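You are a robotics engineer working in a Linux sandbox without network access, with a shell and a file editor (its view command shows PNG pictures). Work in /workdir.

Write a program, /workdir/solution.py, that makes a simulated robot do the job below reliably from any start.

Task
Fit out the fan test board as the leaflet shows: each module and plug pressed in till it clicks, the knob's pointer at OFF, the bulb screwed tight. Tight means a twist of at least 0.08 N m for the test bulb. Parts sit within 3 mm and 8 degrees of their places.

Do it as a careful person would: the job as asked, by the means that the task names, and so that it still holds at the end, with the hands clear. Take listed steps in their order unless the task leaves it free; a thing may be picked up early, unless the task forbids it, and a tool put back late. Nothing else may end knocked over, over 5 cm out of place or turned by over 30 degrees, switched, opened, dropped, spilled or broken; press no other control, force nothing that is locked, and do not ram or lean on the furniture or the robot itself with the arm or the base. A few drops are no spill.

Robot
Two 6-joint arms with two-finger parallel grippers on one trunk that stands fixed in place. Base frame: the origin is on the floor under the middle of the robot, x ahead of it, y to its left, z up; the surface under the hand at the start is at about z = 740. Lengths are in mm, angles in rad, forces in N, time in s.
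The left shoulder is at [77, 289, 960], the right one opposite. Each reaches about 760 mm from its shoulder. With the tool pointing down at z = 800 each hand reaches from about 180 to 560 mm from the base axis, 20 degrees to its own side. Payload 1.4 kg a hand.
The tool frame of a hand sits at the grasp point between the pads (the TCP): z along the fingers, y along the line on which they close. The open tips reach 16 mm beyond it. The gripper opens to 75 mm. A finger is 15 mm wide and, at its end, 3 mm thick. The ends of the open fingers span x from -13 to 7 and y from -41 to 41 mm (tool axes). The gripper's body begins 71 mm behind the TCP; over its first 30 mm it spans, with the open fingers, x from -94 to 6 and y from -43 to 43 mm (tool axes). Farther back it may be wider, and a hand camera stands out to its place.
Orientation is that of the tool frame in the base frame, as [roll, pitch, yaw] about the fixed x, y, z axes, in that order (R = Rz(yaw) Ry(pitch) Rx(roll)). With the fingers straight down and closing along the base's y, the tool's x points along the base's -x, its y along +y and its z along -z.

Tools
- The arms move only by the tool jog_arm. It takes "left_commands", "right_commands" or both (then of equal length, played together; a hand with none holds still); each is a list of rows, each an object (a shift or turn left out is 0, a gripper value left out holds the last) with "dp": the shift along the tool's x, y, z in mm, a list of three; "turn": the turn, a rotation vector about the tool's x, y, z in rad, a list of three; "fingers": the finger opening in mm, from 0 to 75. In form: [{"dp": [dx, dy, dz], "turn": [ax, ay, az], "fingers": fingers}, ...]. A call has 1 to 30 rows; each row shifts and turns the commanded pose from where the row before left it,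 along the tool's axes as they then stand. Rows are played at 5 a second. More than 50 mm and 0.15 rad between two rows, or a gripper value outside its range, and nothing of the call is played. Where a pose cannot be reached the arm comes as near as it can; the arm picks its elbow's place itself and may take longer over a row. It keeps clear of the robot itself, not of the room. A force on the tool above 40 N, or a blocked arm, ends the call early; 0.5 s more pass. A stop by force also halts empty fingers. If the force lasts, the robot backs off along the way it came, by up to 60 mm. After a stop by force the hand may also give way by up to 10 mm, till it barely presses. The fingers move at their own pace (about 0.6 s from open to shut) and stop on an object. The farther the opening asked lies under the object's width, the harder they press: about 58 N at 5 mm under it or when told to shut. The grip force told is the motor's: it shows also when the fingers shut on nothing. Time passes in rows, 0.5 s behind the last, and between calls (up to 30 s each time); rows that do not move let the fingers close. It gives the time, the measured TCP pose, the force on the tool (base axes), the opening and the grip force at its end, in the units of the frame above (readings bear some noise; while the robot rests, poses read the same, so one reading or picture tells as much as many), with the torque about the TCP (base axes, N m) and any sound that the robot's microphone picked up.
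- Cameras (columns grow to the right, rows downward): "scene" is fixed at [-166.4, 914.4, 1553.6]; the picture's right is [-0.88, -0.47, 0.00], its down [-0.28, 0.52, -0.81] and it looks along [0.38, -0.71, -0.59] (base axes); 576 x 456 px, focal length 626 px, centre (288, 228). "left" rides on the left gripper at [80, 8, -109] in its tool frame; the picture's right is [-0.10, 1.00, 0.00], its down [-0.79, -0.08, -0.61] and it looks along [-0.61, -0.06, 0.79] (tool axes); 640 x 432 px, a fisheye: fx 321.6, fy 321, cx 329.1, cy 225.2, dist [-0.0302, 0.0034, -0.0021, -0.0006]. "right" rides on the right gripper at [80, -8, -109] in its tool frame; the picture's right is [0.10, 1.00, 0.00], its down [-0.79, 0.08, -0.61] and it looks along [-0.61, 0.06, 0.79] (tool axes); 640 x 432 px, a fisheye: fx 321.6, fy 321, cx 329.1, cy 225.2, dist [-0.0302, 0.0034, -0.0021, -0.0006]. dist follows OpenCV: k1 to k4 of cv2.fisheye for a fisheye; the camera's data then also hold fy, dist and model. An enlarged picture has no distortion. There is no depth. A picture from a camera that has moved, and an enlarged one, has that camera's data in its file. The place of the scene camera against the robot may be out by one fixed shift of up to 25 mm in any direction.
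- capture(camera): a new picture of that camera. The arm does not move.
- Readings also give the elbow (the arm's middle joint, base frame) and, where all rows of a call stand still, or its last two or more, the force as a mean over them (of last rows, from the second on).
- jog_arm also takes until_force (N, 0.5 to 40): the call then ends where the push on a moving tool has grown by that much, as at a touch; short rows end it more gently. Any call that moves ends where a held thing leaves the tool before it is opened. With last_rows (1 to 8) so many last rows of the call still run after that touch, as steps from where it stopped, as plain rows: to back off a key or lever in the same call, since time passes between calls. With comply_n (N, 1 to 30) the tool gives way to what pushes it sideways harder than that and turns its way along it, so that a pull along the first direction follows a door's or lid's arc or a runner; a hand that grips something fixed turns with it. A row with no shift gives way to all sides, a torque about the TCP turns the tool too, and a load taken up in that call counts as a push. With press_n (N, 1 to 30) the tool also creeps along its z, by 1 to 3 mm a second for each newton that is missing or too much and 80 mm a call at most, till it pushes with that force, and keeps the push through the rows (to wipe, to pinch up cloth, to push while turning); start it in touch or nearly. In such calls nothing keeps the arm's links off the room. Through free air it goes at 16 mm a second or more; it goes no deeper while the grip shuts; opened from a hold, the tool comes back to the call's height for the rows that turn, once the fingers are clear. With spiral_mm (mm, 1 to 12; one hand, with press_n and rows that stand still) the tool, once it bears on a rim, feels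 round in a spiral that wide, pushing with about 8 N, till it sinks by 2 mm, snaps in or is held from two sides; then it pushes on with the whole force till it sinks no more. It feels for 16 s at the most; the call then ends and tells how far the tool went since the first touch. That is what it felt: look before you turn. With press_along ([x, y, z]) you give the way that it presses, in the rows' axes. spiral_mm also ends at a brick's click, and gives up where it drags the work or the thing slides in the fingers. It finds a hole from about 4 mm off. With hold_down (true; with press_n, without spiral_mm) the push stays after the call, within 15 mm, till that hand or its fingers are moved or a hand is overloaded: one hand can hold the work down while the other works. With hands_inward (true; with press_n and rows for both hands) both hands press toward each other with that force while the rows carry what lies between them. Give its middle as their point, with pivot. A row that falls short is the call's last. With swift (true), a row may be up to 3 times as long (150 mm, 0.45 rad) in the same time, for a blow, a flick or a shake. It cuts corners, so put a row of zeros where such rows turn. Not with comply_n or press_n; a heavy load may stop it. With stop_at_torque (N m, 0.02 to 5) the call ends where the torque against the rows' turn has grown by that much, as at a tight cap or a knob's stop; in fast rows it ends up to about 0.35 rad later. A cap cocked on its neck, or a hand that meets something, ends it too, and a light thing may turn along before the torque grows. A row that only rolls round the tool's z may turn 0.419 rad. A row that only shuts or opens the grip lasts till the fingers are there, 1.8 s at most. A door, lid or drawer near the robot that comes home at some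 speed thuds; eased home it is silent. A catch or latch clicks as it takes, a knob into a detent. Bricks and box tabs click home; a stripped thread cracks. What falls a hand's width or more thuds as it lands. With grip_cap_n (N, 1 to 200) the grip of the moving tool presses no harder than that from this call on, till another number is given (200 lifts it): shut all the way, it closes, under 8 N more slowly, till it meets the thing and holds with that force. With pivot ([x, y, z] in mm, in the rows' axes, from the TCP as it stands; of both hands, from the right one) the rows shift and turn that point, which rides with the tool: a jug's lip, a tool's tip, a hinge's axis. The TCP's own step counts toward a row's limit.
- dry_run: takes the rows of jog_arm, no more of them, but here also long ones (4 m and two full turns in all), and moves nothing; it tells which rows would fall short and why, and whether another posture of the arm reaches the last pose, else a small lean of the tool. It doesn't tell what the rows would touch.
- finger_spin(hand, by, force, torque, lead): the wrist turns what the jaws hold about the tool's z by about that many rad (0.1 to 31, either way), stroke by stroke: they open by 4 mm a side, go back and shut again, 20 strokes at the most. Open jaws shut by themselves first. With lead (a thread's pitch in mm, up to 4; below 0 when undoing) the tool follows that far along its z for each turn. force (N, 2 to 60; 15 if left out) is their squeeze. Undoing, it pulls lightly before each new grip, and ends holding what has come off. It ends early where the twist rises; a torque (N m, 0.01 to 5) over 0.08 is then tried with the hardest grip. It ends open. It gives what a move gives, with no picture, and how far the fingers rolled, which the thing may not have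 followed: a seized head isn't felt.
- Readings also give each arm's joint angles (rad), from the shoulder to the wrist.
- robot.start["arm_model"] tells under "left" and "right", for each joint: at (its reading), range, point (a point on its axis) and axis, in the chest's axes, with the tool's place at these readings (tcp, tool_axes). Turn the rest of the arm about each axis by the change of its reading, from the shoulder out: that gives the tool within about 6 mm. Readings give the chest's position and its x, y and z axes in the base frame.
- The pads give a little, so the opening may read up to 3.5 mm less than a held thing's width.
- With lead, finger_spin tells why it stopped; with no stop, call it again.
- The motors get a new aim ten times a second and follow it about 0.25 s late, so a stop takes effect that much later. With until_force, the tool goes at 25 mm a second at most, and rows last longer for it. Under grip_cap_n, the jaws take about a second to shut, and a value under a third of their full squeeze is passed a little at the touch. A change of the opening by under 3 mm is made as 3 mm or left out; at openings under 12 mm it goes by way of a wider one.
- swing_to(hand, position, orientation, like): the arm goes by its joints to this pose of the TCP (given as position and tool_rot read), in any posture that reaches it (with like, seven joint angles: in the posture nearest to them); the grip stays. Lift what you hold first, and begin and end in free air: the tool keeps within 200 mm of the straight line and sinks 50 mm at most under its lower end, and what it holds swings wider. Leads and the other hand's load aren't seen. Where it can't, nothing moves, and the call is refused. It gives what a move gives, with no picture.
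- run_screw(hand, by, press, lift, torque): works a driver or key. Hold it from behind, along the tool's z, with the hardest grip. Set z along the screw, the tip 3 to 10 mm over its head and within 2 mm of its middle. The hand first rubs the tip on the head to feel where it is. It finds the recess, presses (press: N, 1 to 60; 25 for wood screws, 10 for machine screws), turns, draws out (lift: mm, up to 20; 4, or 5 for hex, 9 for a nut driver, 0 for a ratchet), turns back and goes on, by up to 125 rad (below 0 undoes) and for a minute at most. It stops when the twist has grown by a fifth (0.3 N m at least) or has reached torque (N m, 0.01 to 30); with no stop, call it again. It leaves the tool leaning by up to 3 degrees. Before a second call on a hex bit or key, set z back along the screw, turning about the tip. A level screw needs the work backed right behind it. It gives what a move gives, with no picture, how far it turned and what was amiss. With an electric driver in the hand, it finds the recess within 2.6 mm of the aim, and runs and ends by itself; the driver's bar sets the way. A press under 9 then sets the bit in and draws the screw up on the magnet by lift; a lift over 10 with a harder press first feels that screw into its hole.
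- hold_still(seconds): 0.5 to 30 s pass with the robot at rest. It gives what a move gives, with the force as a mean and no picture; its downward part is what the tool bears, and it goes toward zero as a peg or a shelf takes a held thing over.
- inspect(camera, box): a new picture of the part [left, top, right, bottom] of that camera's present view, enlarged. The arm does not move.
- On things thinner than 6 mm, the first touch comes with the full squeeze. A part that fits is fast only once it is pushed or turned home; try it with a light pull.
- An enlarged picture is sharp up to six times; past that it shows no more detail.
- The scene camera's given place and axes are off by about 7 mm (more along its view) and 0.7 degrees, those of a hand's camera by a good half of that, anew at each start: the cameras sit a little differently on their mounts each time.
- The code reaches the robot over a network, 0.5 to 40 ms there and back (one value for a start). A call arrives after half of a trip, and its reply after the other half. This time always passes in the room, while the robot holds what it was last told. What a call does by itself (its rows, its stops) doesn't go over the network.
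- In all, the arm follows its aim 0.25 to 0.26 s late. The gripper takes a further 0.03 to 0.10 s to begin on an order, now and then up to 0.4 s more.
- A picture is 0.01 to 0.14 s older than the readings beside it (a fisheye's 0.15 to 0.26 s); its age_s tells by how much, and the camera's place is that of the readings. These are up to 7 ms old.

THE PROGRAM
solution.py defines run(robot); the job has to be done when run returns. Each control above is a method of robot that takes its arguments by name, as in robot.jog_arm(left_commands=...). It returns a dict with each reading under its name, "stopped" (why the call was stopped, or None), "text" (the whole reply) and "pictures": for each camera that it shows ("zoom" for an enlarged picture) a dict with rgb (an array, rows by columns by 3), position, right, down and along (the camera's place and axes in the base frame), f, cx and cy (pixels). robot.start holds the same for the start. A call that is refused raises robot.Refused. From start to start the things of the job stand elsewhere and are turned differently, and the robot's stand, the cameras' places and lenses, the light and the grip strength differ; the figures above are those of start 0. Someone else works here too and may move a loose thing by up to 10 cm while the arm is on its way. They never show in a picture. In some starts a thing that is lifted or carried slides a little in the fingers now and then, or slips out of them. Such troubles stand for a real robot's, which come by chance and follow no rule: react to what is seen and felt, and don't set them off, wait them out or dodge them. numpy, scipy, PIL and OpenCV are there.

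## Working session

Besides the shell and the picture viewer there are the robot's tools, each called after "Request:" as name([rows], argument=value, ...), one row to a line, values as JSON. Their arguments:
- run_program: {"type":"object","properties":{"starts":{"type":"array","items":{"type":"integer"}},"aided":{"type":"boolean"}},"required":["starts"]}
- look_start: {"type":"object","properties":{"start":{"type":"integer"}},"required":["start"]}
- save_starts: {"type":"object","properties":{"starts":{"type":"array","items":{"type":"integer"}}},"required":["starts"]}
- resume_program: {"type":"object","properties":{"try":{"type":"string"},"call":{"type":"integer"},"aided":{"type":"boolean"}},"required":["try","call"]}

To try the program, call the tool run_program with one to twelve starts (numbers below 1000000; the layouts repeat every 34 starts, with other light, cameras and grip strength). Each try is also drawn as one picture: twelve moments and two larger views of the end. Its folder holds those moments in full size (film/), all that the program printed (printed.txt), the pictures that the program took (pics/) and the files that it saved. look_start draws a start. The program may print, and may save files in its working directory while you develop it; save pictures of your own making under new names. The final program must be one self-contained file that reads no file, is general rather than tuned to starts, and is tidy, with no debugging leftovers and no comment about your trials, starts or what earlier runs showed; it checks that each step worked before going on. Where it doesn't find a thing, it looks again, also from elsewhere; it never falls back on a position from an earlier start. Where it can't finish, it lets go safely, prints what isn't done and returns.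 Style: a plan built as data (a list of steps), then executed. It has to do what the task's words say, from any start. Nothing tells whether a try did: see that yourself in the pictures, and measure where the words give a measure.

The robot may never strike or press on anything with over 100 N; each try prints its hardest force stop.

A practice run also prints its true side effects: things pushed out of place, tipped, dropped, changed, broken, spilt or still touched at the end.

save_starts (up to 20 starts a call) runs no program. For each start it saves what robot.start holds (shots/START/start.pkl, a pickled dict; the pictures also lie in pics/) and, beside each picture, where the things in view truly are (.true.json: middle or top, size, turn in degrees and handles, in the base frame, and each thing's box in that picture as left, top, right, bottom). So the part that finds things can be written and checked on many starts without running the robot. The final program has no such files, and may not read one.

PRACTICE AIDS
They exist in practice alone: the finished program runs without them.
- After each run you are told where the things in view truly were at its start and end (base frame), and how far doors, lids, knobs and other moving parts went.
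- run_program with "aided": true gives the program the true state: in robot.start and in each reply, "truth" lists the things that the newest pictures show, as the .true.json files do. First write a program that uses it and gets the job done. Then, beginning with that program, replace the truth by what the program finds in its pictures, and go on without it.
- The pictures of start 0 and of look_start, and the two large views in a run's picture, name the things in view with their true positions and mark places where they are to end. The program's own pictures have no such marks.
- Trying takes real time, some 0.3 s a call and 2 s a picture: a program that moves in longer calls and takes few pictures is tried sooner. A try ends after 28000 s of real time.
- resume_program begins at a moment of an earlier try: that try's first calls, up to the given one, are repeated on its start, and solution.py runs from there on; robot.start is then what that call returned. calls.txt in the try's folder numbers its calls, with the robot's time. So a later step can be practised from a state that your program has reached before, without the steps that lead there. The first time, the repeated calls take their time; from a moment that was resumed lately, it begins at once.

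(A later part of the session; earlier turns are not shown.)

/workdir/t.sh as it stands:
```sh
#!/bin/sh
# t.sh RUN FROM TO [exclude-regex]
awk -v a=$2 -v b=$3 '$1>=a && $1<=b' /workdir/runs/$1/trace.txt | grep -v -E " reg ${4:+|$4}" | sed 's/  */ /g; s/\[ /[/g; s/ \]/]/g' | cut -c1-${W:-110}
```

Request:
run_program(starts=[63,69,71,73,74,75,76,81,82,85])

```text
start 63: the program ran to its end; ended at 2086 s after 1367 calls; force stops 0; side effects: none; picture: runs/042_start63/film.png
truly, at the start (base frame, mm): bulb holder middle [538.0, 337.0, 763.0], turned -129.0 degrees; capacitor socket middle [304.0, 373.0, 753.0], turned -163.0 degrees; two-pin socket middle [288.0, -196.0, 753.0], turned 61.0 degrees; three-pin socket middle [326.0, 201.0, 753.0], turned -164.0 degrees; main switch middle [272.0, -300.0, 755.0], turned -91.0 degrees; fuse base middle [417.0, 275.0, 753.0], turned -138.0 degrees; pilot lamp middle [296.0, -125.0, 756.0], turned 74.0 degrees; rocker switch middle [321.0, 19.0, 755.0], turned -38.0 degrees; rocker switch middle [298.0, -44.0, 755.0], turned -77.0 degrees; rocker switch middle [357.0, -287.0, 755.0], turned -99.0 degrees; fan regulator middle [422.0, 363.0, 759.0], turned -128.0 degrees; test bulb middle [667.0, -236.0, 776.0], turned 101.0 degrees; fuse carrier middle [579.0, 130.0, 749.0], turned 67.0 degrees; regulator knob middle [361.0, -215.0, 749.0], turned 156.0 degrees; test capacitor middle [476.0, -312.0, 752.0], turned 108.0 degrees; test capacitor middle [376.0, -121.0, 752.0], turned -162.0 degrees
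truly, at the end (base frame, mm): bulb holder middle [511.0, 182.0, 787.0], turned -90.0 degrees; capacitor socket middle [511.0, 102.0, 778.0], turned 90.0 degrees; two-pin socket middle [511.0, 26.0, 778.0], turned 90.0 degrees; three-pin socket middle [511.0, -38.0, 778.0], turned -90.0 degrees; main switch middle [441.0, 194.0, 779.0], turned -90.0 degrees; fuse base middle [441.0, 158.0, 778.0], turned -90.0 degrees; pilot lamp middle [441.0, 122.0, 780.0], turned 90.0 degrees; rocker switch middle [441.0, 51.0, 779.0], turned -90.0 degrees; rocker switch middle [441.0, 82.0, 779.0], turned -90.0 degrees; rocker switch middle [441.0, 20.0, 779.0], turned -90.0 degrees; fan regulator middle [441.0, -38.0, 783.0], turned -90.0 degrees; test bulb middle [511.0, 182.0, 828.0], turned 120.0 degrees; fuse carrier middle [441.0, 158.0, 795.0], turned 90.0 degrees; regulator knob middle [441.0, -38.0, 801.0], turned -89.0 degrees; test capacitor middle [511.0, 83.0, 807.0], turned 90.0 degrees; test capacitor middle [511.0, 121.0, 807.0], turned -90.0 degrees
 959 bulb: the fingers can't get round the bulb
1306 capacitor: the capacitor won't enter
1396 capacitor: the capacitor won't enter
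1482 capacitor: the capacitor won't enter
1549 capacitor: the capacitor won't enter
1637 capacitor: the capacitor won't enter
1787 capacitor: the capacitor is caught on the rim
2082 All parts are fitted.
2086 cpu 133 rss 345 clicks 17

start 69: the program ran to its end; ended at 1677 s after 979 calls; force stops 0; side effects: none; picture: runs/042_start69/film.png
truly, at the start (base frame, mm): bulb holder middle [709.0, 269.0, 763.0], turned -21.0 degrees; capacitor socket middle [557.0, 278.0, 753.0], turned 36.0 degrees; two-pin socket middle [699.0, -317.0, 753.0], turned 110.0 degrees; three-pin socket middle [340.0, 216.0, 753.0], turned 19.0 degrees; main switch middle [324.0, -228.0, 755.0], turned 33.0 degrees; fuse base middle [623.0, 13.0, 753.0], turned -11.0 degrees; pilot lamp middle [318.0, -337.0, 756.0], turned -16.0 degrees; rocker switch middle [390.0, 63.0, 755.0], turned 33.0 degrees; rocker switch middle [355.0, -83.0, 755.0], turned 26.0 degrees; rocker switch middle [405.0, -16.0, 755.0], turned 74.0 degrees; fan regulator middle [463.0, 202.0, 759.0], turned -142.0 degrees; test bulb middle [407.0, -327.0, 776.0], turned 172.0 degrees; fuse carrier middle [462.0, -211.0, 749.0], turned -160.0 degrees; regulator knob middle [400.0, -389.0, 749.0], turned 113.0 degrees; test capacitor middle [367.0, -191.0, 752.0], turned 29.0 degrees; test capacitor middle [387.0, -132.0, 752.0], turned -119.0 degrees
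truly, at the end (base frame, mm): bulb holder middle [561.0, 82.0, 787.0], turned -90.0 degrees; capacitor socket middle [561.0, 2.0, 778.0], turned -90.0 degrees; two-pin socket middle [561.0, -74.0, 778.0], turned 90.0 degrees; three-pin socket middle [561.0, -138.0, 778.0], turned -90.0 degrees; main switch middle [491.0, 94.0, 780.0], turned 90.0 degrees; fuse base middle [491.0, 58.0, 778.0], turned -90.0 degrees; pilot lamp middle [491.0, 22.0, 780.0], turned 90.0 degrees; rocker switch middle [491.0, -49.0, 779.0], turned 90.0 degrees; rocker switch middle [491.0, -18.0, 779.0], turned -90.0 degrees; rocker switch middle [491.0, -80.0, 779.0], turned 90.0 degrees; fan regulator middle [491.0, -138.0, 783.0], turned -90.0 degrees; test bulb middle [561.0, 82.0, 828.0], turned -109.0 degrees; fuse carrier middle [491.0, 58.0, 795.0], turned -90.0 degrees; regulator knob middle [491.0, -138.0, 801.0], turned -89.0 degrees; test capacitor middle [561.0, 21.0, 807.0], turned -90.0 degrees; test capacitor middle [561.0, -17.0, 807.0], turned -90.0 degrees
 574 pilot lamp: out of reach
1414 capacitor: the capacitor isn't where it was
1673 All parts are fitted.
1677 cpu 109 rss 389 clicks 17

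start 71: the program ran to its end; ended at 1463 s after 859 calls; force stops 0; side effects: none; picture: runs/042_start71/film.png
truly, at the start (base frame, mm): bulb holder middle [511.0, 213.0, 763.0], turned 152.0 degrees; capacitor socket middle [343.0, 100.0, 753.0], turned -13.0 degrees; two-pin socket middle [331.0, -406.0, 753.0], turned -157.0 degrees; three-pin socket middle [573.0, 138.0, 753.0], turned -96.0 degrees; main switch middle [326.0, 7.0, 755.0], turned -34.0 degrees; fuse base middle [437.0, 128.0, 753.0], turned 69.0 degrees; pilot lamp middle [336.0, -496.0, 756.0], turned -20.0 degrees; rocker switch middle [327.0, 181.0, 755.0], turned 84.0 degrees; rocker switch middle [613.0, -78.0, 755.0], turned 179.0 degrees; rocker switch middle [418.0, 26.0, 755.0], turned 50.0 degrees; fan regulator middle [332.0, -105.0, 759.0], turned 92.0 degrees; test bulb middle [609.0, -248.0, 776.0], turned 41.0 degrees; fuse carrier middle [314.0, -318.0, 749.0], turned 78.0 degrees; regulator knob middle [367.0, -248.0, 749.0], turned -149.0 degrees; test capacitor middle [420.0, -421.0, 752.0], turned -163.0 degrees; test capacitor middle [439.0, -325.0, 766.0], turned 68.0 degrees
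truly, at the end (base frame, mm): bulb holder middle [561.0, 32.0, 787.0], turned 90.0 degrees; capacitor socket middle [561.0, -48.0, 777.0], turned -90.0 degrees; two-pin socket middle [561.0, -124.0, 778.0], turned -90.0 degrees; three-pin socket middle [561.0, -188.0, 778.0], turned -90.0 degrees; main switch middle [491.0, 44.0, 779.0], turned 90.0 degrees; fuse base middle [491.0, 8.0, 778.0], turned 90.0 degrees; pilot lamp middle [491.0, -28.0, 780.0], turned 90.0 degrees; rocker switch middle [491.0, -68.0, 779.0], turned 90.0 degrees; rocker switch middle [491.0, -130.0, 781.0], turned -90.0 degrees; rocker switch middle [491.0, -99.0, 779.0], turned 90.0 degrees; fan regulator middle [491.0, -188.0, 783.0], turned -90.0 degrees; test bulb middle [561.0, 32.0, 828.0], turned 49.0 degrees; fuse carrier middle [491.0, 8.0, 795.0], turned 90.0 degrees; regulator knob middle [491.0, -188.0, 801.0], turned -89.0 degrees; test capacitor middle [561.0, -29.0, 807.0], turned -90.0 degrees; test capacitor middle [561.0, -67.0, 807.0], turned 90.0 degrees
1459 All parts are fitted.
1463 cpu 90 rss 345 clicks 17

start 73: the program ran to its end; ended at 1557 s after 914 calls; force stops 0; side effects: none; picture: runs/042_start73/film.png
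truly, at the start (base frame, mm): bulb holder middle [599.0, 363.0, 763.0], turned 89.0 degrees; capacitor socket middle [511.0, 313.0, 753.0], turned 151.0 degrees; two-pin socket middle [296.0, -181.0, 753.0], turned 17.0 degrees; three-pin socket middle [263.0, 228.0, 753.0], turned -118.0 degrees; main switch middle [312.0, -18.0, 755.0], turned -44.0 degrees; fuse base middle [333.0, -118.0, 753.0], turned 75.0 degrees; pilot lamp middle [309.0, 95.0, 756.0], turned -117.0 degrees; rocker switch middle [318.0, 159.0, 755.0], turned 78.0 degrees; rocker switch middle [383.0, -43.0, 755.0], turned 4.0 degrees; rocker switch middle [239.0, 127.0, 755.0], turned -169.0 degrees; fan regulator middle [367.0, 316.0, 759.0], turned 52.0 degrees; test bulb middle [615.0, -211.0, 759.0], turned 84.0 degrees; fuse carrier middle [293.0, -258.0, 749.0], turned 116.0 degrees; regulator knob middle [269.0, -329.0, 749.0], turned 123.0 degrees; test capacitor middle [447.0, -350.0, 752.0], turned -77.0 degrees; test capacitor middle [249.0, -42.0, 752.0], turned -34.0 degrees
truly, at the end (base frame, mm): bulb holder middle [511.0, 182.0, 787.0], turned 90.0 degrees; capacitor socket middle [511.0, 102.0, 778.0], turned 90.0 degrees; two-pin socket middle [511.0, 26.0, 778.0], turned -90.0 degrees; three-pin socket middle [511.0, -38.0, 778.0], turned -90.0 degrees; main switch middle [441.0, 194.0, 779.0], turned -90.0 degrees; fuse base middle [441.0, 158.0, 778.0], turned 90.0 degrees; pilot lamp middle [441.0, 122.0, 780.0], turned -90.0 degrees; rocker switch middle [441.0, 51.0, 779.0], turned 90.0 degrees; rocker switch middle [441.0, 20.0, 779.0], turned 90.0 degrees; rocker switch middle [441.0, 82.0, 779.0], turned -90.0 degrees; fan regulator middle [441.0, -38.0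, 783.0], turned -90.0 degrees; test bulb middle [511.0, 182.0, 828.0], turned -134.0 degrees; fuse carrier middle [441.0, 158.0, 795.0], turned -90.0 degrees; regulator knob middle [441.0, -38.0, 801.0], turned -89.0 degrees; test capacitor middle [511.0, 83.0, 807.0], turned 90.0 degrees; test capacitor middle [511.0, 121.0, 807.0], turned 90.0 degrees
 201 bulb holder: the bulb holder isn't where it was
 997 bulb: the fingers can't get round the bulb
1552 All parts are fitted.
1557 cpu 80 rss 332 clicks 17

start 74: the program ran to its end; ended at 1472 s after 845 calls; force stops 1, the hardest at 40 N; side effects: none; picture: runs/042_start74/film.png
truly, at the start (base frame, mm): bulb holder middle [748.0, 223.0, 763.0], turned 111.0 degrees; capacitor socket middle [565.0, 182.0, 753.0], turned 76.0 degrees; two-pin socket middle [322.0, 41.0, 753.0], turned 84.0 degrees; three-pin socket middle [304.0, 222.0, 753.0], turned -98.0 degrees; main switch middle [351.0, 109.0, 755.0], turned 84.0 degrees; fuse base middle [278.0, -83.0, 753.0], turned -107.0 degrees; pilot lamp middle [292.0, -149.0, 756.0], turned -149.0 degrees; rocker switch middle [356.0, -130.0, 755.0], turned -19.0 degrees; rocker switch middle [285.0, 147.0, 755.0], turned 120.0 degrees; rocker switch middle [370.0, -243.0, 755.0], turned -2.0 degrees; fan regulator middle [386.0, 209.0, 759.0], turned -165.0 degrees; test bulb middle [520.0, -201.0, 776.0], turned -28.0 degrees; fuse carrier middle [274.0, -291.0, 749.0], turned -105.0 degrees; regulator knob middle [518.0, -450.0, 749.0], turned -106.0 degrees; test capacitor middle [574.0, -110.0, 752.0], turned 122.0 degrees; test capacitor middle [319.0, -245.0, 752.0], turned -45.0 degrees
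truly, at the end (base frame, mm): bulb holder middle [511.0, 82.0, 787.0], turned 90.0 degrees; capacitor socket middle [511.0, 2.0, 778.0], turned 90.0 degrees; two-pin socket middle [511.0, -74.0, 778.0], turned 90.0 degrees; three-pin socket middle [511.0, -138.0, 778.0], turned -90.0 degrees; main switch middle [441.0, 94.0, 779.0], turned 90.0 degrees; fuse base middle [441.0, 58.0, 778.0], turned -90.0 degrees; pilot lamp middle [441.0, 22.0, 780.0], turned -90.0 degrees; rocker switch middle [441.0, -49.0, 779.0], turned 90.0 degrees; rocker switch middle [441.0, -18.0, 779.0], turned 90.0 degrees; rocker switch middle [441.0, -80.0, 779.0], turned 90.0 degrees; fan regulator middle [441.0, -138.0, 783.0], turned -90.0 degrees; test bulb middle [511.0, 82.0, 828.0], turned -46.0 degrees; fuse carrier middle [441.0, 58.0, 795.0], turned -90.0 degrees; regulator knob middle [441.0, -138.0, 801.0], turned -89.0 degrees; test capacitor middle [511.0, -17.0, 807.0], turned 90.0 degrees; test capacitor middle [511.0, 21.0, 807.0], turned 90.0 degrees
 272 capacitor socket: the fingers can't get round the capacitor socket
1467 All parts are fitted.
1472 cpu 104 rss 387 clicks 17

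start 75: the program ran to its end; ended at 1816 s after 1001 calls; force stops 0; side effects: none; picture: runs/042_start75/film.png
truly, at the start (base frame, mm): bulb holder middle [549.0, 327.0, 763.0], turned -41.0 degrees; capacitor socket middle [426.0, 20.0, 753.0], turned 22.0 degrees; two-pin socket middle [484.0, -425.0, 753.0], turned 82.0 degrees; three-pin socket middle [455.0, 166.0, 753.0], turned 175.0 degrees; main switch middle [424.0, -80.0, 755.0], turned -13.0 degrees; fuse base middle [410.0, 305.0, 753.0], turned 33.0 degrees; pilot lamp middle [440.0, -347.0, 756.0], turned 10.0 degrees; rocker switch middle [384.0, -159.0, 755.0], turned -177.0 degrees; rocker switch middle [376.0, 117.0, 755.0], turned 140.0 degrees; rocker switch middle [360.0, -287.0, 755.0], turned -67.0 degrees; fan regulator middle [377.0, 234.0, 759.0], turned -4.0 degrees; test bulb middle [639.0, -306.0, 782.0], turned -86.0 degrees; fuse carrier middle [331.0, -30.0, 749.0], turned -11.0 degrees; regulator knob middle [453.0, -208.0, 749.0], turned -23.0 degrees; test capacitor middle [412.0, -224.0, 752.0], turned -69.0 degrees; test capacitor middle [681.0, -13.0, 752.0], turned 80.0 degrees
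truly, at the end (base frame, mm): bulb holder middle [611.0, 132.0, 787.0], turned -90.0 degrees; capacitor socket middle [611.0, 52.0, 778.0], turned 90.0 degrees; two-pin socket middle [611.0, -24.0, 778.0], turned 90.0 degrees; three-pin socket middle [611.0, -88.0, 778.0], turned -90.0 degrees; main switch middle [541.0, 144.0, 780.0], turned -90.0 degrees; fuse base middle [541.0, 108.0, 778.0], turned 90.0 degrees; pilot lamp middle [541.0, 72.0, 780.0], turned 90.0 degrees; rocker switch middle [541.0, -30.0, 779.0], turned -90.0 degrees; rocker switch middle [541.0, 1.0, 779.0], turned 90.0 degrees; rocker switch middle [541.0, 32.0, 779.0], turned -90.0 degrees; fan regulator middle [541.0, -88.0, 783.0], turned -90.0 degrees; test bulb middle [611.0, 132.0, 828.0], turned -79.0 degrees; fuse carrier middle [541.0, 108.0, 795.0], turned 90.0 degrees; regulator knob middle [541.0, -88.0, 801.0], turned -91.0 degrees; test capacitor middle [611.0, 33.0, 807.0], turned -90.0 degrees; test capacitor middle [611.0, 71.0, 807.0], turned -90.0 degrees
 418 bulb holder: the fingers can't get round the capacitor
 466 bulb holder: the capacitor isn't seen in the fingers
1278 bulb: the fingers can't get round the bulb
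1811 All parts are fitted.
1816 cpu 345 rss 344 clicks 17

start 76: the program ran to its end; ended at 1399 s after 793 calls; force stops 0; side effects: none; picture: runs/042_start76/film.png
truly, at the start (base frame, mm): bulb holder middle [456.0, 224.0, 763.0], turned 103.0 degrees; capacitor socket middle [357.0, 203.0, 753.0], turned -102.0 degrees; two-pin socket middle [277.0, -361.0, 753.0], turned 97.0 degrees; three-pin socket middle [286.0, 327.0, 753.0], turned -37.0 degrees; main switch middle [372.0, 90.0, 755.0], turned -26.0 degrees; fuse base middle [558.0, 245.0, 753.0], turned 1.0 degrees; pilot lamp middle [253.0, -69.0, 756.0], turned -62.0 degrees; rocker switch middle [281.0, 36.0, 755.0], turned -87.0 degrees; rocker switch middle [343.0, -125.0, 755.0], turned 53.0 degrees; rocker switch middle [363.0, 18.0, 755.0], turned -167.0 degrees; fan regulator middle [361.0, 300.0, 759.0], turned -8.0 degrees; test bulb middle [517.0, -287.0, 782.0], turned -87.0 degrees; fuse carrier middle [579.0, 65.0, 749.0], turned -169.0 degrees; regulator knob middle [298.0, -15.0, 749.0], turned 157.0 degrees; test capacitor middle [372.0, -329.0, 752.0], turned -165.0 degrees; test capacitor middle [534.0, -349.0, 752.0], turned 118.0 degrees
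truly, at the end (base frame, mm): bulb holder middle [511.0, 132.0, 787.0], turned 90.0 degrees; capacitor socket middle [511.0, 52.0, 778.0], turned -90.0 degrees; two-pin socket middle [511.0, -24.0, 778.0], turned -90.0 degrees; three-pin socket middle [511.0, -88.0, 778.0], turned -90.0 degrees; main switch middle [441.0, 144.0, 779.0], turned 90.0 degrees; fuse base middle [441.0, 108.0, 778.0], turned -90.0 degrees; pilot lamp middle [441.0, 72.0, 780.0], turned -90.0 degrees; rocker switch middle [441.0, 32.0, 779.0], turned -90.0 degrees; rocker switch middle [441.0, 1.0, 779.0], turned 90.0 degrees; rocker switch middle [441.0, -30.0, 779.0], turned -90.0 degrees; fan regulator middle [441.0, -88.0, 783.0], turned -90.0 degrees; test bulb middle [511.0, 132.0, 828.0], turned -89.0 degrees; fuse carrier middle [441.0, 108.0, 795.0], turned -90.0 degrees; regulator knob middle [441.0, -88.0, 801.0], turned -88.0 degrees; test capacitor middle [511.0, 71.0, 807.0], turned 90.0 degrees; test capacitor middle [511.0, 33.0, 807.0], turned 90.0 degrees
 756 bulb: the fingers can't get round the bulb
1394 All parts are fitted.
1399 cpu 78 rss 332 clicks 17

start 81: the program ran to its end; ended at 1456 s after 847 calls; force stops 1, the hardest at 40 N; side effects: none; picture: runs/042_start81/film.png
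truly, at the start (base frame, mm): bulb holder middle [483.0, 285.0, 763.0], turned 169.0 degrees; capacitor socket middle [579.0, 246.0, 753.0], turned 155.0 degrees; two-pin socket middle [385.0, -195.0, 753.0], turned -13.0 degrees; three-pin socket middle [363.0, 329.0, 753.0], turned -60.0 degrees; main switch middle [348.0, 164.0, 755.0], turned -146.0 degrees; fuse base middle [627.0, 162.0, 753.0], turned 172.0 degrees; pilot lamp middle [320.0, -236.0, 756.0], turned 83.0 degrees; rocker switch middle [370.0, 34.0, 755.0], turned 100.0 degrees; rocker switch middle [344.0, -28.0, 755.0], turned 49.0 degrees; rocker switch middle [403.0, -300.0, 755.0], turned -23.0 degrees; fan regulator middle [365.0, 243.0, 759.0], turned -80.0 degrees; test bulb middle [690.0, -214.0, 776.0], turned 90.0 degrees; fuse carrier middle [411.0, -6.0, 749.0], turned 143.0 degrees; regulator knob middle [417.0, -91.0, 749.0], turned -43.0 degrees; test capacitor middle [521.0, -168.0, 752.0], turned -103.0 degrees; test capacitor middle [475.0, -411.0, 752.0], turned -129.0 degrees
truly, at the end (base frame, mm): bulb holder middle [561.0, 132.0, 787.0], turned 89.0 degrees; capacitor socket middle [561.0, 52.0, 778.0], turned 90.0 degrees; two-pin socket middle [561.0, -24.0, 778.0], turned -90.0 degrees; three-pin socket middle [561.0, -88.0, 778.0], turned -90.0 degrees; main switch middle [491.0, 144.0, 779.0], turned -90.0 degrees; fuse base middle [491.0, 108.0, 778.0], turned 90.0 degrees; pilot lamp middle [491.0, 72.0, 780.0], turned 90.0 degrees; rocker switch middle [491.0, 1.0, 780.0], turned 90.0 degrees; rocker switch middle [491.0, 32.0, 779.0], turned 90.0 degrees; rocker switch middle [491.0, -30.0, 779.0], turned 90.0 degrees; fan regulator middle [491.0, -88.0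, 783.0], turned -90.0 degrees; test bulb middle [561.0, 132.0, 828.0], turned 122.0 degrees; fuse carrier middle [491.0, 108.0, 795.0], turned -90.0 degrees; regulator knob middle [491.0, -88.0, 801.0], turned -89.0 degrees; test capacitor middle [561.0, 33.0, 807.0], turned -90.0 degrees; test capacitor middle [561.0, 71.0, 807.0], turned 90.0 degrees
1355 three-pin plug: the fingers missed the three-pin plug
1451 All parts are fitted.
1456 cpu 92 rss 375 clicks 17

start 82: the program ran to its end; ended at 1684 s after 986 calls; force stops 0; side effects: none; picture: runs/042_start82/film.png
truly, at the start (base frame, mm): bulb holder middle [574.0, 347.0, 763.0], turned 31.0 degrees; capacitor socket middle [467.0, 292.0, 753.0], turned -169.0 degrees; two-pin socket middle [360.0, 85.0, 753.0], turned -52.0 degrees; three-pin socket middle [437.0, 384.0, 753.0], turned -157.0 degrees; main switch middle [408.0, 175.0, 755.0], turned 57.0 degrees; fuse base middle [380.0, 300.0, 753.0], turned -117.0 degrees; pilot lamp middle [521.0, -353.0, 756.0], turned 133.0 degrees; rocker switch middle [670.0, 189.0, 755.0], turned -156.0 degrees; rocker switch middle [442.0, -6.0, 755.0], turned 153.0 degrees; rocker switch middle [423.0, -87.0, 755.0], turned -158.0 degrees; fan regulator middle [438.0, 96.0, 759.0], turned -176.0 degrees; test bulb middle [777.0, -190.0, 776.0], turned -133.0 degrees; fuse carrier middle [483.0, -234.0, 749.0], turned 113.0 degrees; regulator knob middle [428.0, -239.0, 749.0], turned 126.0 degrees; test capacitor middle [565.0, -315.0, 752.0], turned -87.0 degrees; test capacitor middle [418.0, -198.0, 752.0], turned 175.0 degrees
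truly, at the end (base frame, mm): bulb holder middle [611.0, 182.0, 787.0], turned 90.0 degrees; capacitor socket middle [611.0, 102.0, 778.0], turned -90.0 degrees; two-pin socket middle [611.0, 26.0, 778.0], turned -90.0 degrees; three-pin socket middle [611.0, -38.0, 778.0], turned -90.0 degrees; main switch middle [541.0, 194.0, 779.0], turned 90.0 degrees; fuse base middle [541.0, 158.0, 778.0], turned -90.0 degrees; pilot lamp middle [541.0, 122.0, 780.0], turned 90.0 degrees; rocker switch middle [541.0, 20.0, 780.0], turned 90.0 degrees; rocker switch middle [541.0, 51.0, 779.0], turned 90.0 degrees; rocker switch middle [541.0, 82.0, 779.0], turned -90.0 degrees; fan regulator middle [541.0, -38.0, 783.0], turned -90.0 degrees; test bulb middle [611.0, 182.0, 828.0], turned -105.0 degrees; fuse carrier middle [541.0, 158.0, 795.0], turned 90.0 degrees; regulator knob middle [541.0, -38.0, 801.0], turned -90.0 degrees; test capacitor middle [611.0, 83.0, 807.0], turned 90.0 degrees; test capacitor middle [611.0, 121.0, 807.0], turned 90.0 degrees
1679 All parts are fitted.
1684 cpu 109 rss 426 clicks 17

start 85: the program ran to its end; ended at 1684 s after 1034 calls; force stops 0; side effects: none; picture: runs/042_start85/film.png
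truly, at the start (base frame, mm): bulb holder middle [360.0, 169.0, 763.0], turned 114.0 degrees; capacitor socket middle [459.0, 161.0, 753.0], turned 2.0 degrees; two-pin socket middle [502.0, -507.0, 753.0], turned 94.0 degrees; three-pin socket middle [246.0, 192.0, 753.0], turned 153.0 degrees; main switch middle [307.0, -108.0, 755.0], turned 58.0 degrees; fuse base middle [226.0, -276.0, 753.0], turned 112.0 degrees; pilot lamp middle [237.0, -70.0, 756.0], turned -116.0 degrees; rocker switch middle [262.0, -210.0, 755.0], turned -161.0 degrees; rocker switch middle [310.0, -34.0, 755.0], turned -1.0 degrees; rocker switch middle [325.0, -180.0, 755.0], turned 128.0 degrees; fan regulator middle [272.0, 94.0, 759.0], turned 4.0 degrees; test bulb middle [619.0, -364.0, 776.0], turned 47.0 degrees; fuse carrier middle [531.0, -80.0, 749.0], turned -113.0 degrees; regulator knob middle [361.0, -527.0, 749.0], turned 5.0 degrees; test capacitor middle [244.0, -157.0, 752.0], turned 60.0 degrees; test capacitor middle [535.0, -124.0, 752.0], turned 152.0 degrees
truly, at the end (base frame, mm): bulb holder middle [461.0, 32.0, 787.0], turned 90.0 degrees; capacitor socket middle [461.0, -48.0, 778.0], turned -90.0 degrees; two-pin socket middle [461.0, -124.0, 778.0], turned 90.0 degrees; three-pin socket middle [461.0, -188.0, 778.0], turned -90.0 degrees; main switch middle [391.0, 44.0, 780.0], turned 90.0 degrees; fuse base middle [391.0, 8.0, 778.0], turned -90.0 degrees; pilot lamp middle [391.0, -28.0, 780.0], turned -90.0 degrees; rocker switch middle [391.0, -68.0, 780.0], turned -90.0 degrees; rocker switch middle [391.0, -99.0, 779.0], turned 90.0 degrees; rocker switch middle [391.0, -130.0, 780.0], turned 90.0 degrees; fan regulator middle [391.0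, -188.0, 783.0], turned -90.0 degrees; test bulb middle [461.0, 32.0, 828.0], turned 48.0 degrees; fuse carrier middle [391.0, 8.0, 795.0], turned -90.0 degrees; regulator knob middle [391.0, -188.0, 801.0], turned -89.0 degrees; test capacitor middle [461.0, -29.0, 807.0], turned 90.0 degrees; test capacitor middle [461.0, -67.0, 807.0], turned 90.0 degrees
 800 bulb: the fingers can't get round the bulb
1484 capacitor: the capacitor is caught on the rim
1679 All parts are fitted.
1684 cpu 120 rss 397 clicks 17
```

```bash
cd /workdir; python3 -m dev.e1 042; grep -n "=====\|^ *[0-9]* F \|HEARD\|!!!" runs/042_start71/trace.txt | sed -n 18,42p | cut -c1-120; ./t.sh 042_start63 1185 1900 | grep -v "reg \|vantage" | cut -c1-110 | head -n 150
```

```text
171: 516 F 25 [-0.8  0.3 -0.7 -0.1  0.1  0.1] 0 
172: 520 ===== pilot lamp
188: 556 F 13 [-0.7  0.5  4.1 -0.2 -0.4  0.1] -1 
189: 557 F 20 [-0.2 -0.6 -0.3 -0.3 -0.2  0. ] 0 
190: 562 ===== rocker switch
218: 602 F 13 [-1.1  1.1  4.9 -0.2 -0.   0.1] -1 
219: 603 F 20 [-1.5  0.2 -0.5 -0.4  0.3  0.1] 0 
220: 607 ===== rocker switch
235: 642 F 13 [-0.1  0.7  5.3  0.1 -0.3  0.1] -1 
236: 643 F 20 [-0.6  1.1  0.   0.1 -0.1  0.1] 0 
237: 648 ===== rocker switch
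254: 707 F 13 [ 0.8 -0.4  4.8  0.1 -0.2 -0. ] -1 
255: 708 F 20 [ 0.4 -0.7  0.9  0.1 -0.1 -0. ] 0 
256: 713 ===== fan regulator
271: 746 F 13 [ 0.1 -0.1  1.8  0.4  0.1 -0. ] -1 
272: 748 F 20 [-0.3  1.3  0.8  0.5  0.1  0.1] 0 
273: 752 ===== bulb
345:1045 ===== fuse carrier
367:1110 F 13 [ 0.6  2.5  5.1  0.2 -0.2  0.1] -1 
368:1111 F 20 [-0.7  1.4  0.8  0.4  0.  -0.1] 0 
369:1115 ===== knob
387:1146 F 13 [ 0.3 -0.7  0.2  0.  -0.2  0.1] -1 
388:1148 F 20 [-0.   0.5 -1.  -0.  -0.3  0.3] 0 
389:1152 ===== capacitor
413:1230 F 13 [-0.1  0.4  6.2  0.5 -0.4 -0.2] -1 
1187 settled 0.7 [-0.1 0.1 -0.5 -0.2 0.1 0.1]
1190 leaned [1.2 -1.7 -7.6 -0.7 0.9 -0.2]
1193 F 13 [1.1 -1.4 1.1 0.1 -0. -0.2] -1 
1195 F 20 [0.3 -0.2 0.2 0.1 -0. 0.] 0 
1199 ===== capacitor
1199 capacitor left cost 0.8 44@-70 w24 
1211 locate 0.74 shown 1.00 [-0.7 0.1 -2.3 0.1 -1. -0.5]
1219 at grip [0.5 -0.6 -0.5 -0.3 0.2 0.] 38.1 24.0
1222 held 0.76 shown 0.69 [-0.2 0.1 0.6 -0.5 -0. -0.1] 
1222 carry ['enter 0.8']
1231 held 0.68 shown 0.69 [-0.1 -0. -0.1 0. -0.4 -0.1] 
1231 seen [-2.3 0.9 16.1 -0.4 0.3 0.2]
1235 settled 0.3 [-0.2 0.1 -0.7 -0. 0. 0.]
1235 held 0.68 shown 0.69 [-0. 0. -0. -0. 0.1 0.] 
1235 seen [-0. 0.5 -0.6 0. -0. 0.]
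1235 settled 0.9 [-0. 0.5 -0.6 0. -0. 0.]
1239 leaned [0.5 0.7 -0.2 0.8 0. -0.1]
1240 leaned [0.6 1.2 -0.4 0.8 0.1 -0.]
1241 held 0.67 shown 0.69 [-0. 0. -0. -0. -0.2 0.] 
1241 missed [0.5 1.1 -0.3 0.5 0.3 -0.]
1243 held 0.69 shown 0.69 [0. -0. 0.1 -0. 0.2 -0.] 
1243 seen [-0.4 2. 1.8 0.5 -0. 0.]
1248 settled 0.8 [-0.2 0.1 0.4 -0.1 0. -0.]
1248 held 0.68 shown 0.69 [0. -0. 0.1 0. 0. -0.] 
1248 seen [-0. 0.5 0.7 -0.1 0. 0.]
1250 settled 0.6 [-0.1 -0.2 0. -0.3 0.1 0.]
1253 leaned [0.1 -0.2 0. 0.3 0.4 -0.1]
1255 leaned [-0.2 -0.9 -0.1 0.2 0.4 -0.2]
1256 held 0.66 shown 0.70 [-0.1 0. -0.1 -0.1 -0.2 0.1] 
1256 missed [-0.3 0.2 -0.2 0. 0.7 -0.1]
1258 held 0.70 shown 0.70 [0.1 -0. 0.1 0.1 0.1 -0.1] 
1258 seen [-2.3 2. -1.4 0.2 0.8 0.1]
1262 settled 1.6 [0.2 -0.1 -1.2 -0.4 0.2 0.1]
1262 held 0.67 shown 0.69 [-0. -0. 0. -0.1 0.2 0.] 
1262 seen [0.4 0. -1. -0.3 0. 0.]
1266 settled 0.6 [-0.1 0.4 -1. -0.1 0.1 0.]
1269 leaned [1.1 1.3 0.6 0.5 0.1 0.]
1271 leaned [1.2 1.2 0.5 0.3 -0.1 0.]
1272 held 0.66 shown 0.70 [-0.1 0. -0.1 0. -0.4 0.] 
1272 missed [0.2 1.1 -0.3 0. 0.4 0.]
1273 held 0.68 shown 0.69 [0.1 0. 0. 0. 0.1 -0.1] 
1273 seen [-2.1 3.1 -0.1 0.3 0.6 0.1]
1277 settled 0.6 [-0. 0.4 -0.7 -0.5 0.1 0.1]
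1277 held 0.67 shown 0.69 [0. -0. 0.2 0. 0.2 -0.] 
1277 seen [-0.1 0.5 -0.8 -0.4 -0. 0.1]
1277 settled 1.0 [-0.1 0.5 -0.8 -0.4 -0. 0.1]
1280 leaned [0.6 0.9 0. 0.2 0. 0.1]
1282 leaned [1. 1.6 -0.3 0.2 0. 0.2]
1283 held 0.67 shown 0.69 [-0. 0. -0.1 -0. -0.1 0.1] 
1283 missed [0.4 1.1 -0.5 -0.1 0.4 0.1]
1284 held 0.68 shown 0.69 [-0.1 -0. -0.1 0. -0.1 -0.] 
1284 seen [-0.5 1.7 -0.4 0.1 0.6 0.1]
1289 settled 0.9 [-0.8 0.7 -1.5 -0.3 0.7 0.1]
1292 leaned [1. 2.9 0.3 0.4 0.7 0.2]
1294 leaned [0. 1.1 0. 0.3 0.7 0.]
1295 held 0.67 shown 0.69 [0.2 0. 0.2 0. 0.2 0.] 
1295 missed [-0.1 1.5 -0.2 0.4 0.8 0.2]
1297 held 0.68 shown 0.69 [-0.2 -0. -0.2 -0. -0.2 0.] 
1297 seen [-0.8 2.1 -0.3 0.3 1.1 0.2]
1298 settled 0.5 [0.1 -0.1 -0.2 -0. 0.7 0.]
1298 held 0.69 shown 0.69 [0.1 -0. 0.2 -0. 0.3 -0.] 
1298 seen [0.6 0.9 -0.1 0.2 0.5 0.1]
1299 settled 0.8 [-0.5 0.6 -1.2 0. 0.9 0.1]
1302 leaned [1.8 0.7 0. 1.1 0.5 0.1]
1304 leaned [1.1 -0.9 0.1 1.1 0.6 -0.2]
1305 held 0.65 shown 0.69 [-0. 0. -0. -0. -0.1 -0.] 
1305 missed [1.7 0.5 -0.2 0.9 0.7 0.1]
1306 !!! capacitor: the capacitor won't enter
1309 carry ['enter 3.8']
1309 held 0.65 shown 0.69 [-0.1 -0. -0.2 0. -0.2 -0.] 
1309 seen [0.7 0.9 41.8 0.7 0.9 0.1]
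1313 settled 0.5 [-0.2 -0. -1. -0.6 0.2 0.1]
1313 held 0.66 shown 0.69 [0.2 0.1 0.3 -0. 0.2 0.] 
1313 seen [-0.1 -0.1 -0.7 -0.5 -0. -0.]
1313 settled 0.6 [-0.1 -0.1 -0.7 -0.5 -0. -0.]
1316 leaned [1.4 1.5 -0.1 0.8 -0.3 -0.1]
1318 leaned [1.3 1.5 -0.2 0.8 -0.3 -0.1]
1319 held 0.63 shown 0.69 [-0. 0. 0. 0.1 -0.1 -0.] 
1319 missed [0.6 0.6 -0.5 0.5 0. -0.1]
1321 held 0.66 shown 0.69 [0. -0. -0.1 -0. 0. 0.] 
1321 seen [-1.4 2.2 -1.7 0.7 0.1 -0.1]
1326 settled 2.0 [-0.9 0.6 -0.8 0.6 -0.5 0.]
1326 held 0.65 shown 0.69 [0. 0. 0.1 -0. 0. -0.] 
1326 seen [-0.9 0.2 -0.7 0.6 -0.5 -0.]
1328 settled 0.8 [-0.4 0.2 -0.4 0.6 -0.7 -0.]
1331 leaned [0.2 0.5 0. 1.6 -0.6 -0.2]
1333 leaned [0.8 1.5 0. 1.6 -0.7 -0.1]
1334 held 0.64 shown 0.69 [-0. 0. 0. 0. 0. -0.] 
1334 missed [0.2 1. -0.4 1.4 -0.5 -0.]
1335 held 0.67 shown 0.69 [-0.1 -0. -0.2 -0.1 -0.1 0.1] 
1335 seen [-1.5 2.2 0.4 1.4 -0.4 -0.2]
1339 settled 1.0 [-0.5 0. -0.6 0.7 -0.6 -0.2]
1339 held 0.66 shown 0.69 [-0. -0. 0. 0.1 0. -0.1] 
1339 seen [-0.3 0.1 -0.4 0.8 -0.7 -0.1]
1339 settled 0.7 [-0.3 0.1 -0.4 0.8 -0.7 -0.1]
1342 leaned [2.6 0.3 0.1 2.3 -1.3 -0.2]
1344 leaned [3.3 1.6 0.2 2.4 -1.2 -0.1]
1345 held 0.63 shown 0.69 [0.1 0. 0.2 -0.1 0.2 0.] 
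1345 missed [2.7 1.3 -0.5 2.2 -1.1 -0.1]
1346 held 0.65 shown 0.69 [0. -0. -0. 0. -0. -0.1] 
1346 seen [1.8 2. -0.5 2.3 -1.1 -0.]
1352 settled 0.5 [0.3 -0.4 0.8 -0.4 0.3 0.2]
1352 held 0.68 shown 0.69 [-0. -0. -0.2 -0. -0. 0.1] 
1352 seen [0. 0.1 0.5 -0.4 0.4 0.2]
1352 settled 0.8 [0. 0.1 0.5 -0.4 0.4 0.2]
1356 leaned [-0.1 1. -0.3 0.4 0.6 0.2]
1357 leaned [-0.6 0. -0.2 0.4 0.7 0.1]
1358 held 0.69 shown 0.69 [0.1 0. 0. 0.1 -0.1 -0.] 
1358 missed [-0.1 0.8 -0.2 0.2 0.9 0.3]
1360 held 0.69 shown 0.70 [-0.1 -0. -0.1 0. -0.2 0.] 
1360 seen [-2.4 2.8 0.2 0.2 1.3 0.3]
1365 settled 1.0 [0.6 -0.2 1. -0.5 0.6 0.3]
1365 held 0.66 shown 0.69 [0.1 -0. 0.1 -0. 0.3 0.] 
1365 seen [1.2 -0. 1.2 -0.3 0.4 0.3]
1369 settled 2.0 [0.8 -0.6 0.4 -0.5 0.5 0.3]
1369 held 0.67 shown 0.69 [0. -0. 0. 0. -0. -0.] 
1369 seen [0.8 -0.4 0.4 -0.5 0.5 0.4]
1372 settled 0.6 [0.3 0. 0.3 -0.4 0.7 0.4]
1375 leaned [1.4 2.2 0.3 0.3 0.8 0.5]
1377 leaned [0.3 -0. 0.1 0.3 0.8 0.3]
1378 held 0.67 shown 0.70 [-0. 0. -0.1 -0.1 -0.2 0.1] 
1378 missed [0.3 1.2 -0.4 0. 1.2 0.3]
1379 held 0.69 shown 0.69 [0. -0. 0.1 0.1 0.2 -0.1] 
1379 seen [-0.1 1.5 1.2 -0. 0.7 0.4]
1384 settled 3.3 [1.2 -0.9 0.3 -0.8 0.5 0.4]
1384 held 0.67 shown 0.69 [-0.1 0. 0. -0. 0.1 0.] 
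1384 seen [1.2 -0.6 0.3 -0.7 0.4 0.4]
1389 settled 1.5 [0.6 -0.2 0.3 -0.6 0.6 0.4]
1392 leaned [1.8 0.8 -0.2 0.6 0.6 0.3]
1394 leaned [1.8 0. -0.3 0.5 0.6 0.2]
1394 held 0.66 shown 0.69 [-0. 0. -0.1 0.1 -0.2 -0.1] 
1394 missed [1.8 0.9 -0.4 0.2 0.9 0.5]
1396 !!! capacitor: the capacitor won't enter
1398 carry ['enter 6.9', 'hand_over inf', 'put_down 14.7']
1398 held 0.63 shown 0.70 [-0.1 -0. -0.2 -0. -0.2 0.] 
1398 seen [1. 1.4 42. 0.4 1.5 0.5]
1407 settled 1.3 [-0.2 -0.2 -1.5 -0.3 0.6 -0.2]
1407 held 0.68 shown 0.70 [0.2 0. 0.3 0. 0.3 0.] 
1407 seen [-0.3 0.6 -1.7 0. 0.4 -0.2]
1407 settled 0.8 [-0.3 0.6 -1.7 0. 0.4 -0.2]
1410 leaned [1.6 2.8 0.4 0.5 0.4 0.]
1412 leaned [0.6 1.4 0.3 0.5 0.5 -0.1]
1413 held 0.67 shown 0.70 [-0.1 0. -0.1 -0. -0.2 0.] 
1413 missed [0.4 0.4 -0.4 0.1 0.8 -0.2]
1415 held 0.71 shown 0.70 [0.1 -0. 0.1 0. 0.1 -0.1] 
1415 seen [-1. 1.6 2. 0.2 0.6 -0.1]
1420 settled 4.1 [-1.1 0.7 1.1 -0.2 0.8 -0.1]
1420 held 0.70 shown 0.70 [-0. 0. -0. -0.1 -0.1 0.1] 
1420 seen [-1.2 0.8 1. -0.2 0.8 -0.2]
1424 settled 0.8 [0.4 -0.6 1.1 -0.6 0.4 -0.3]
```

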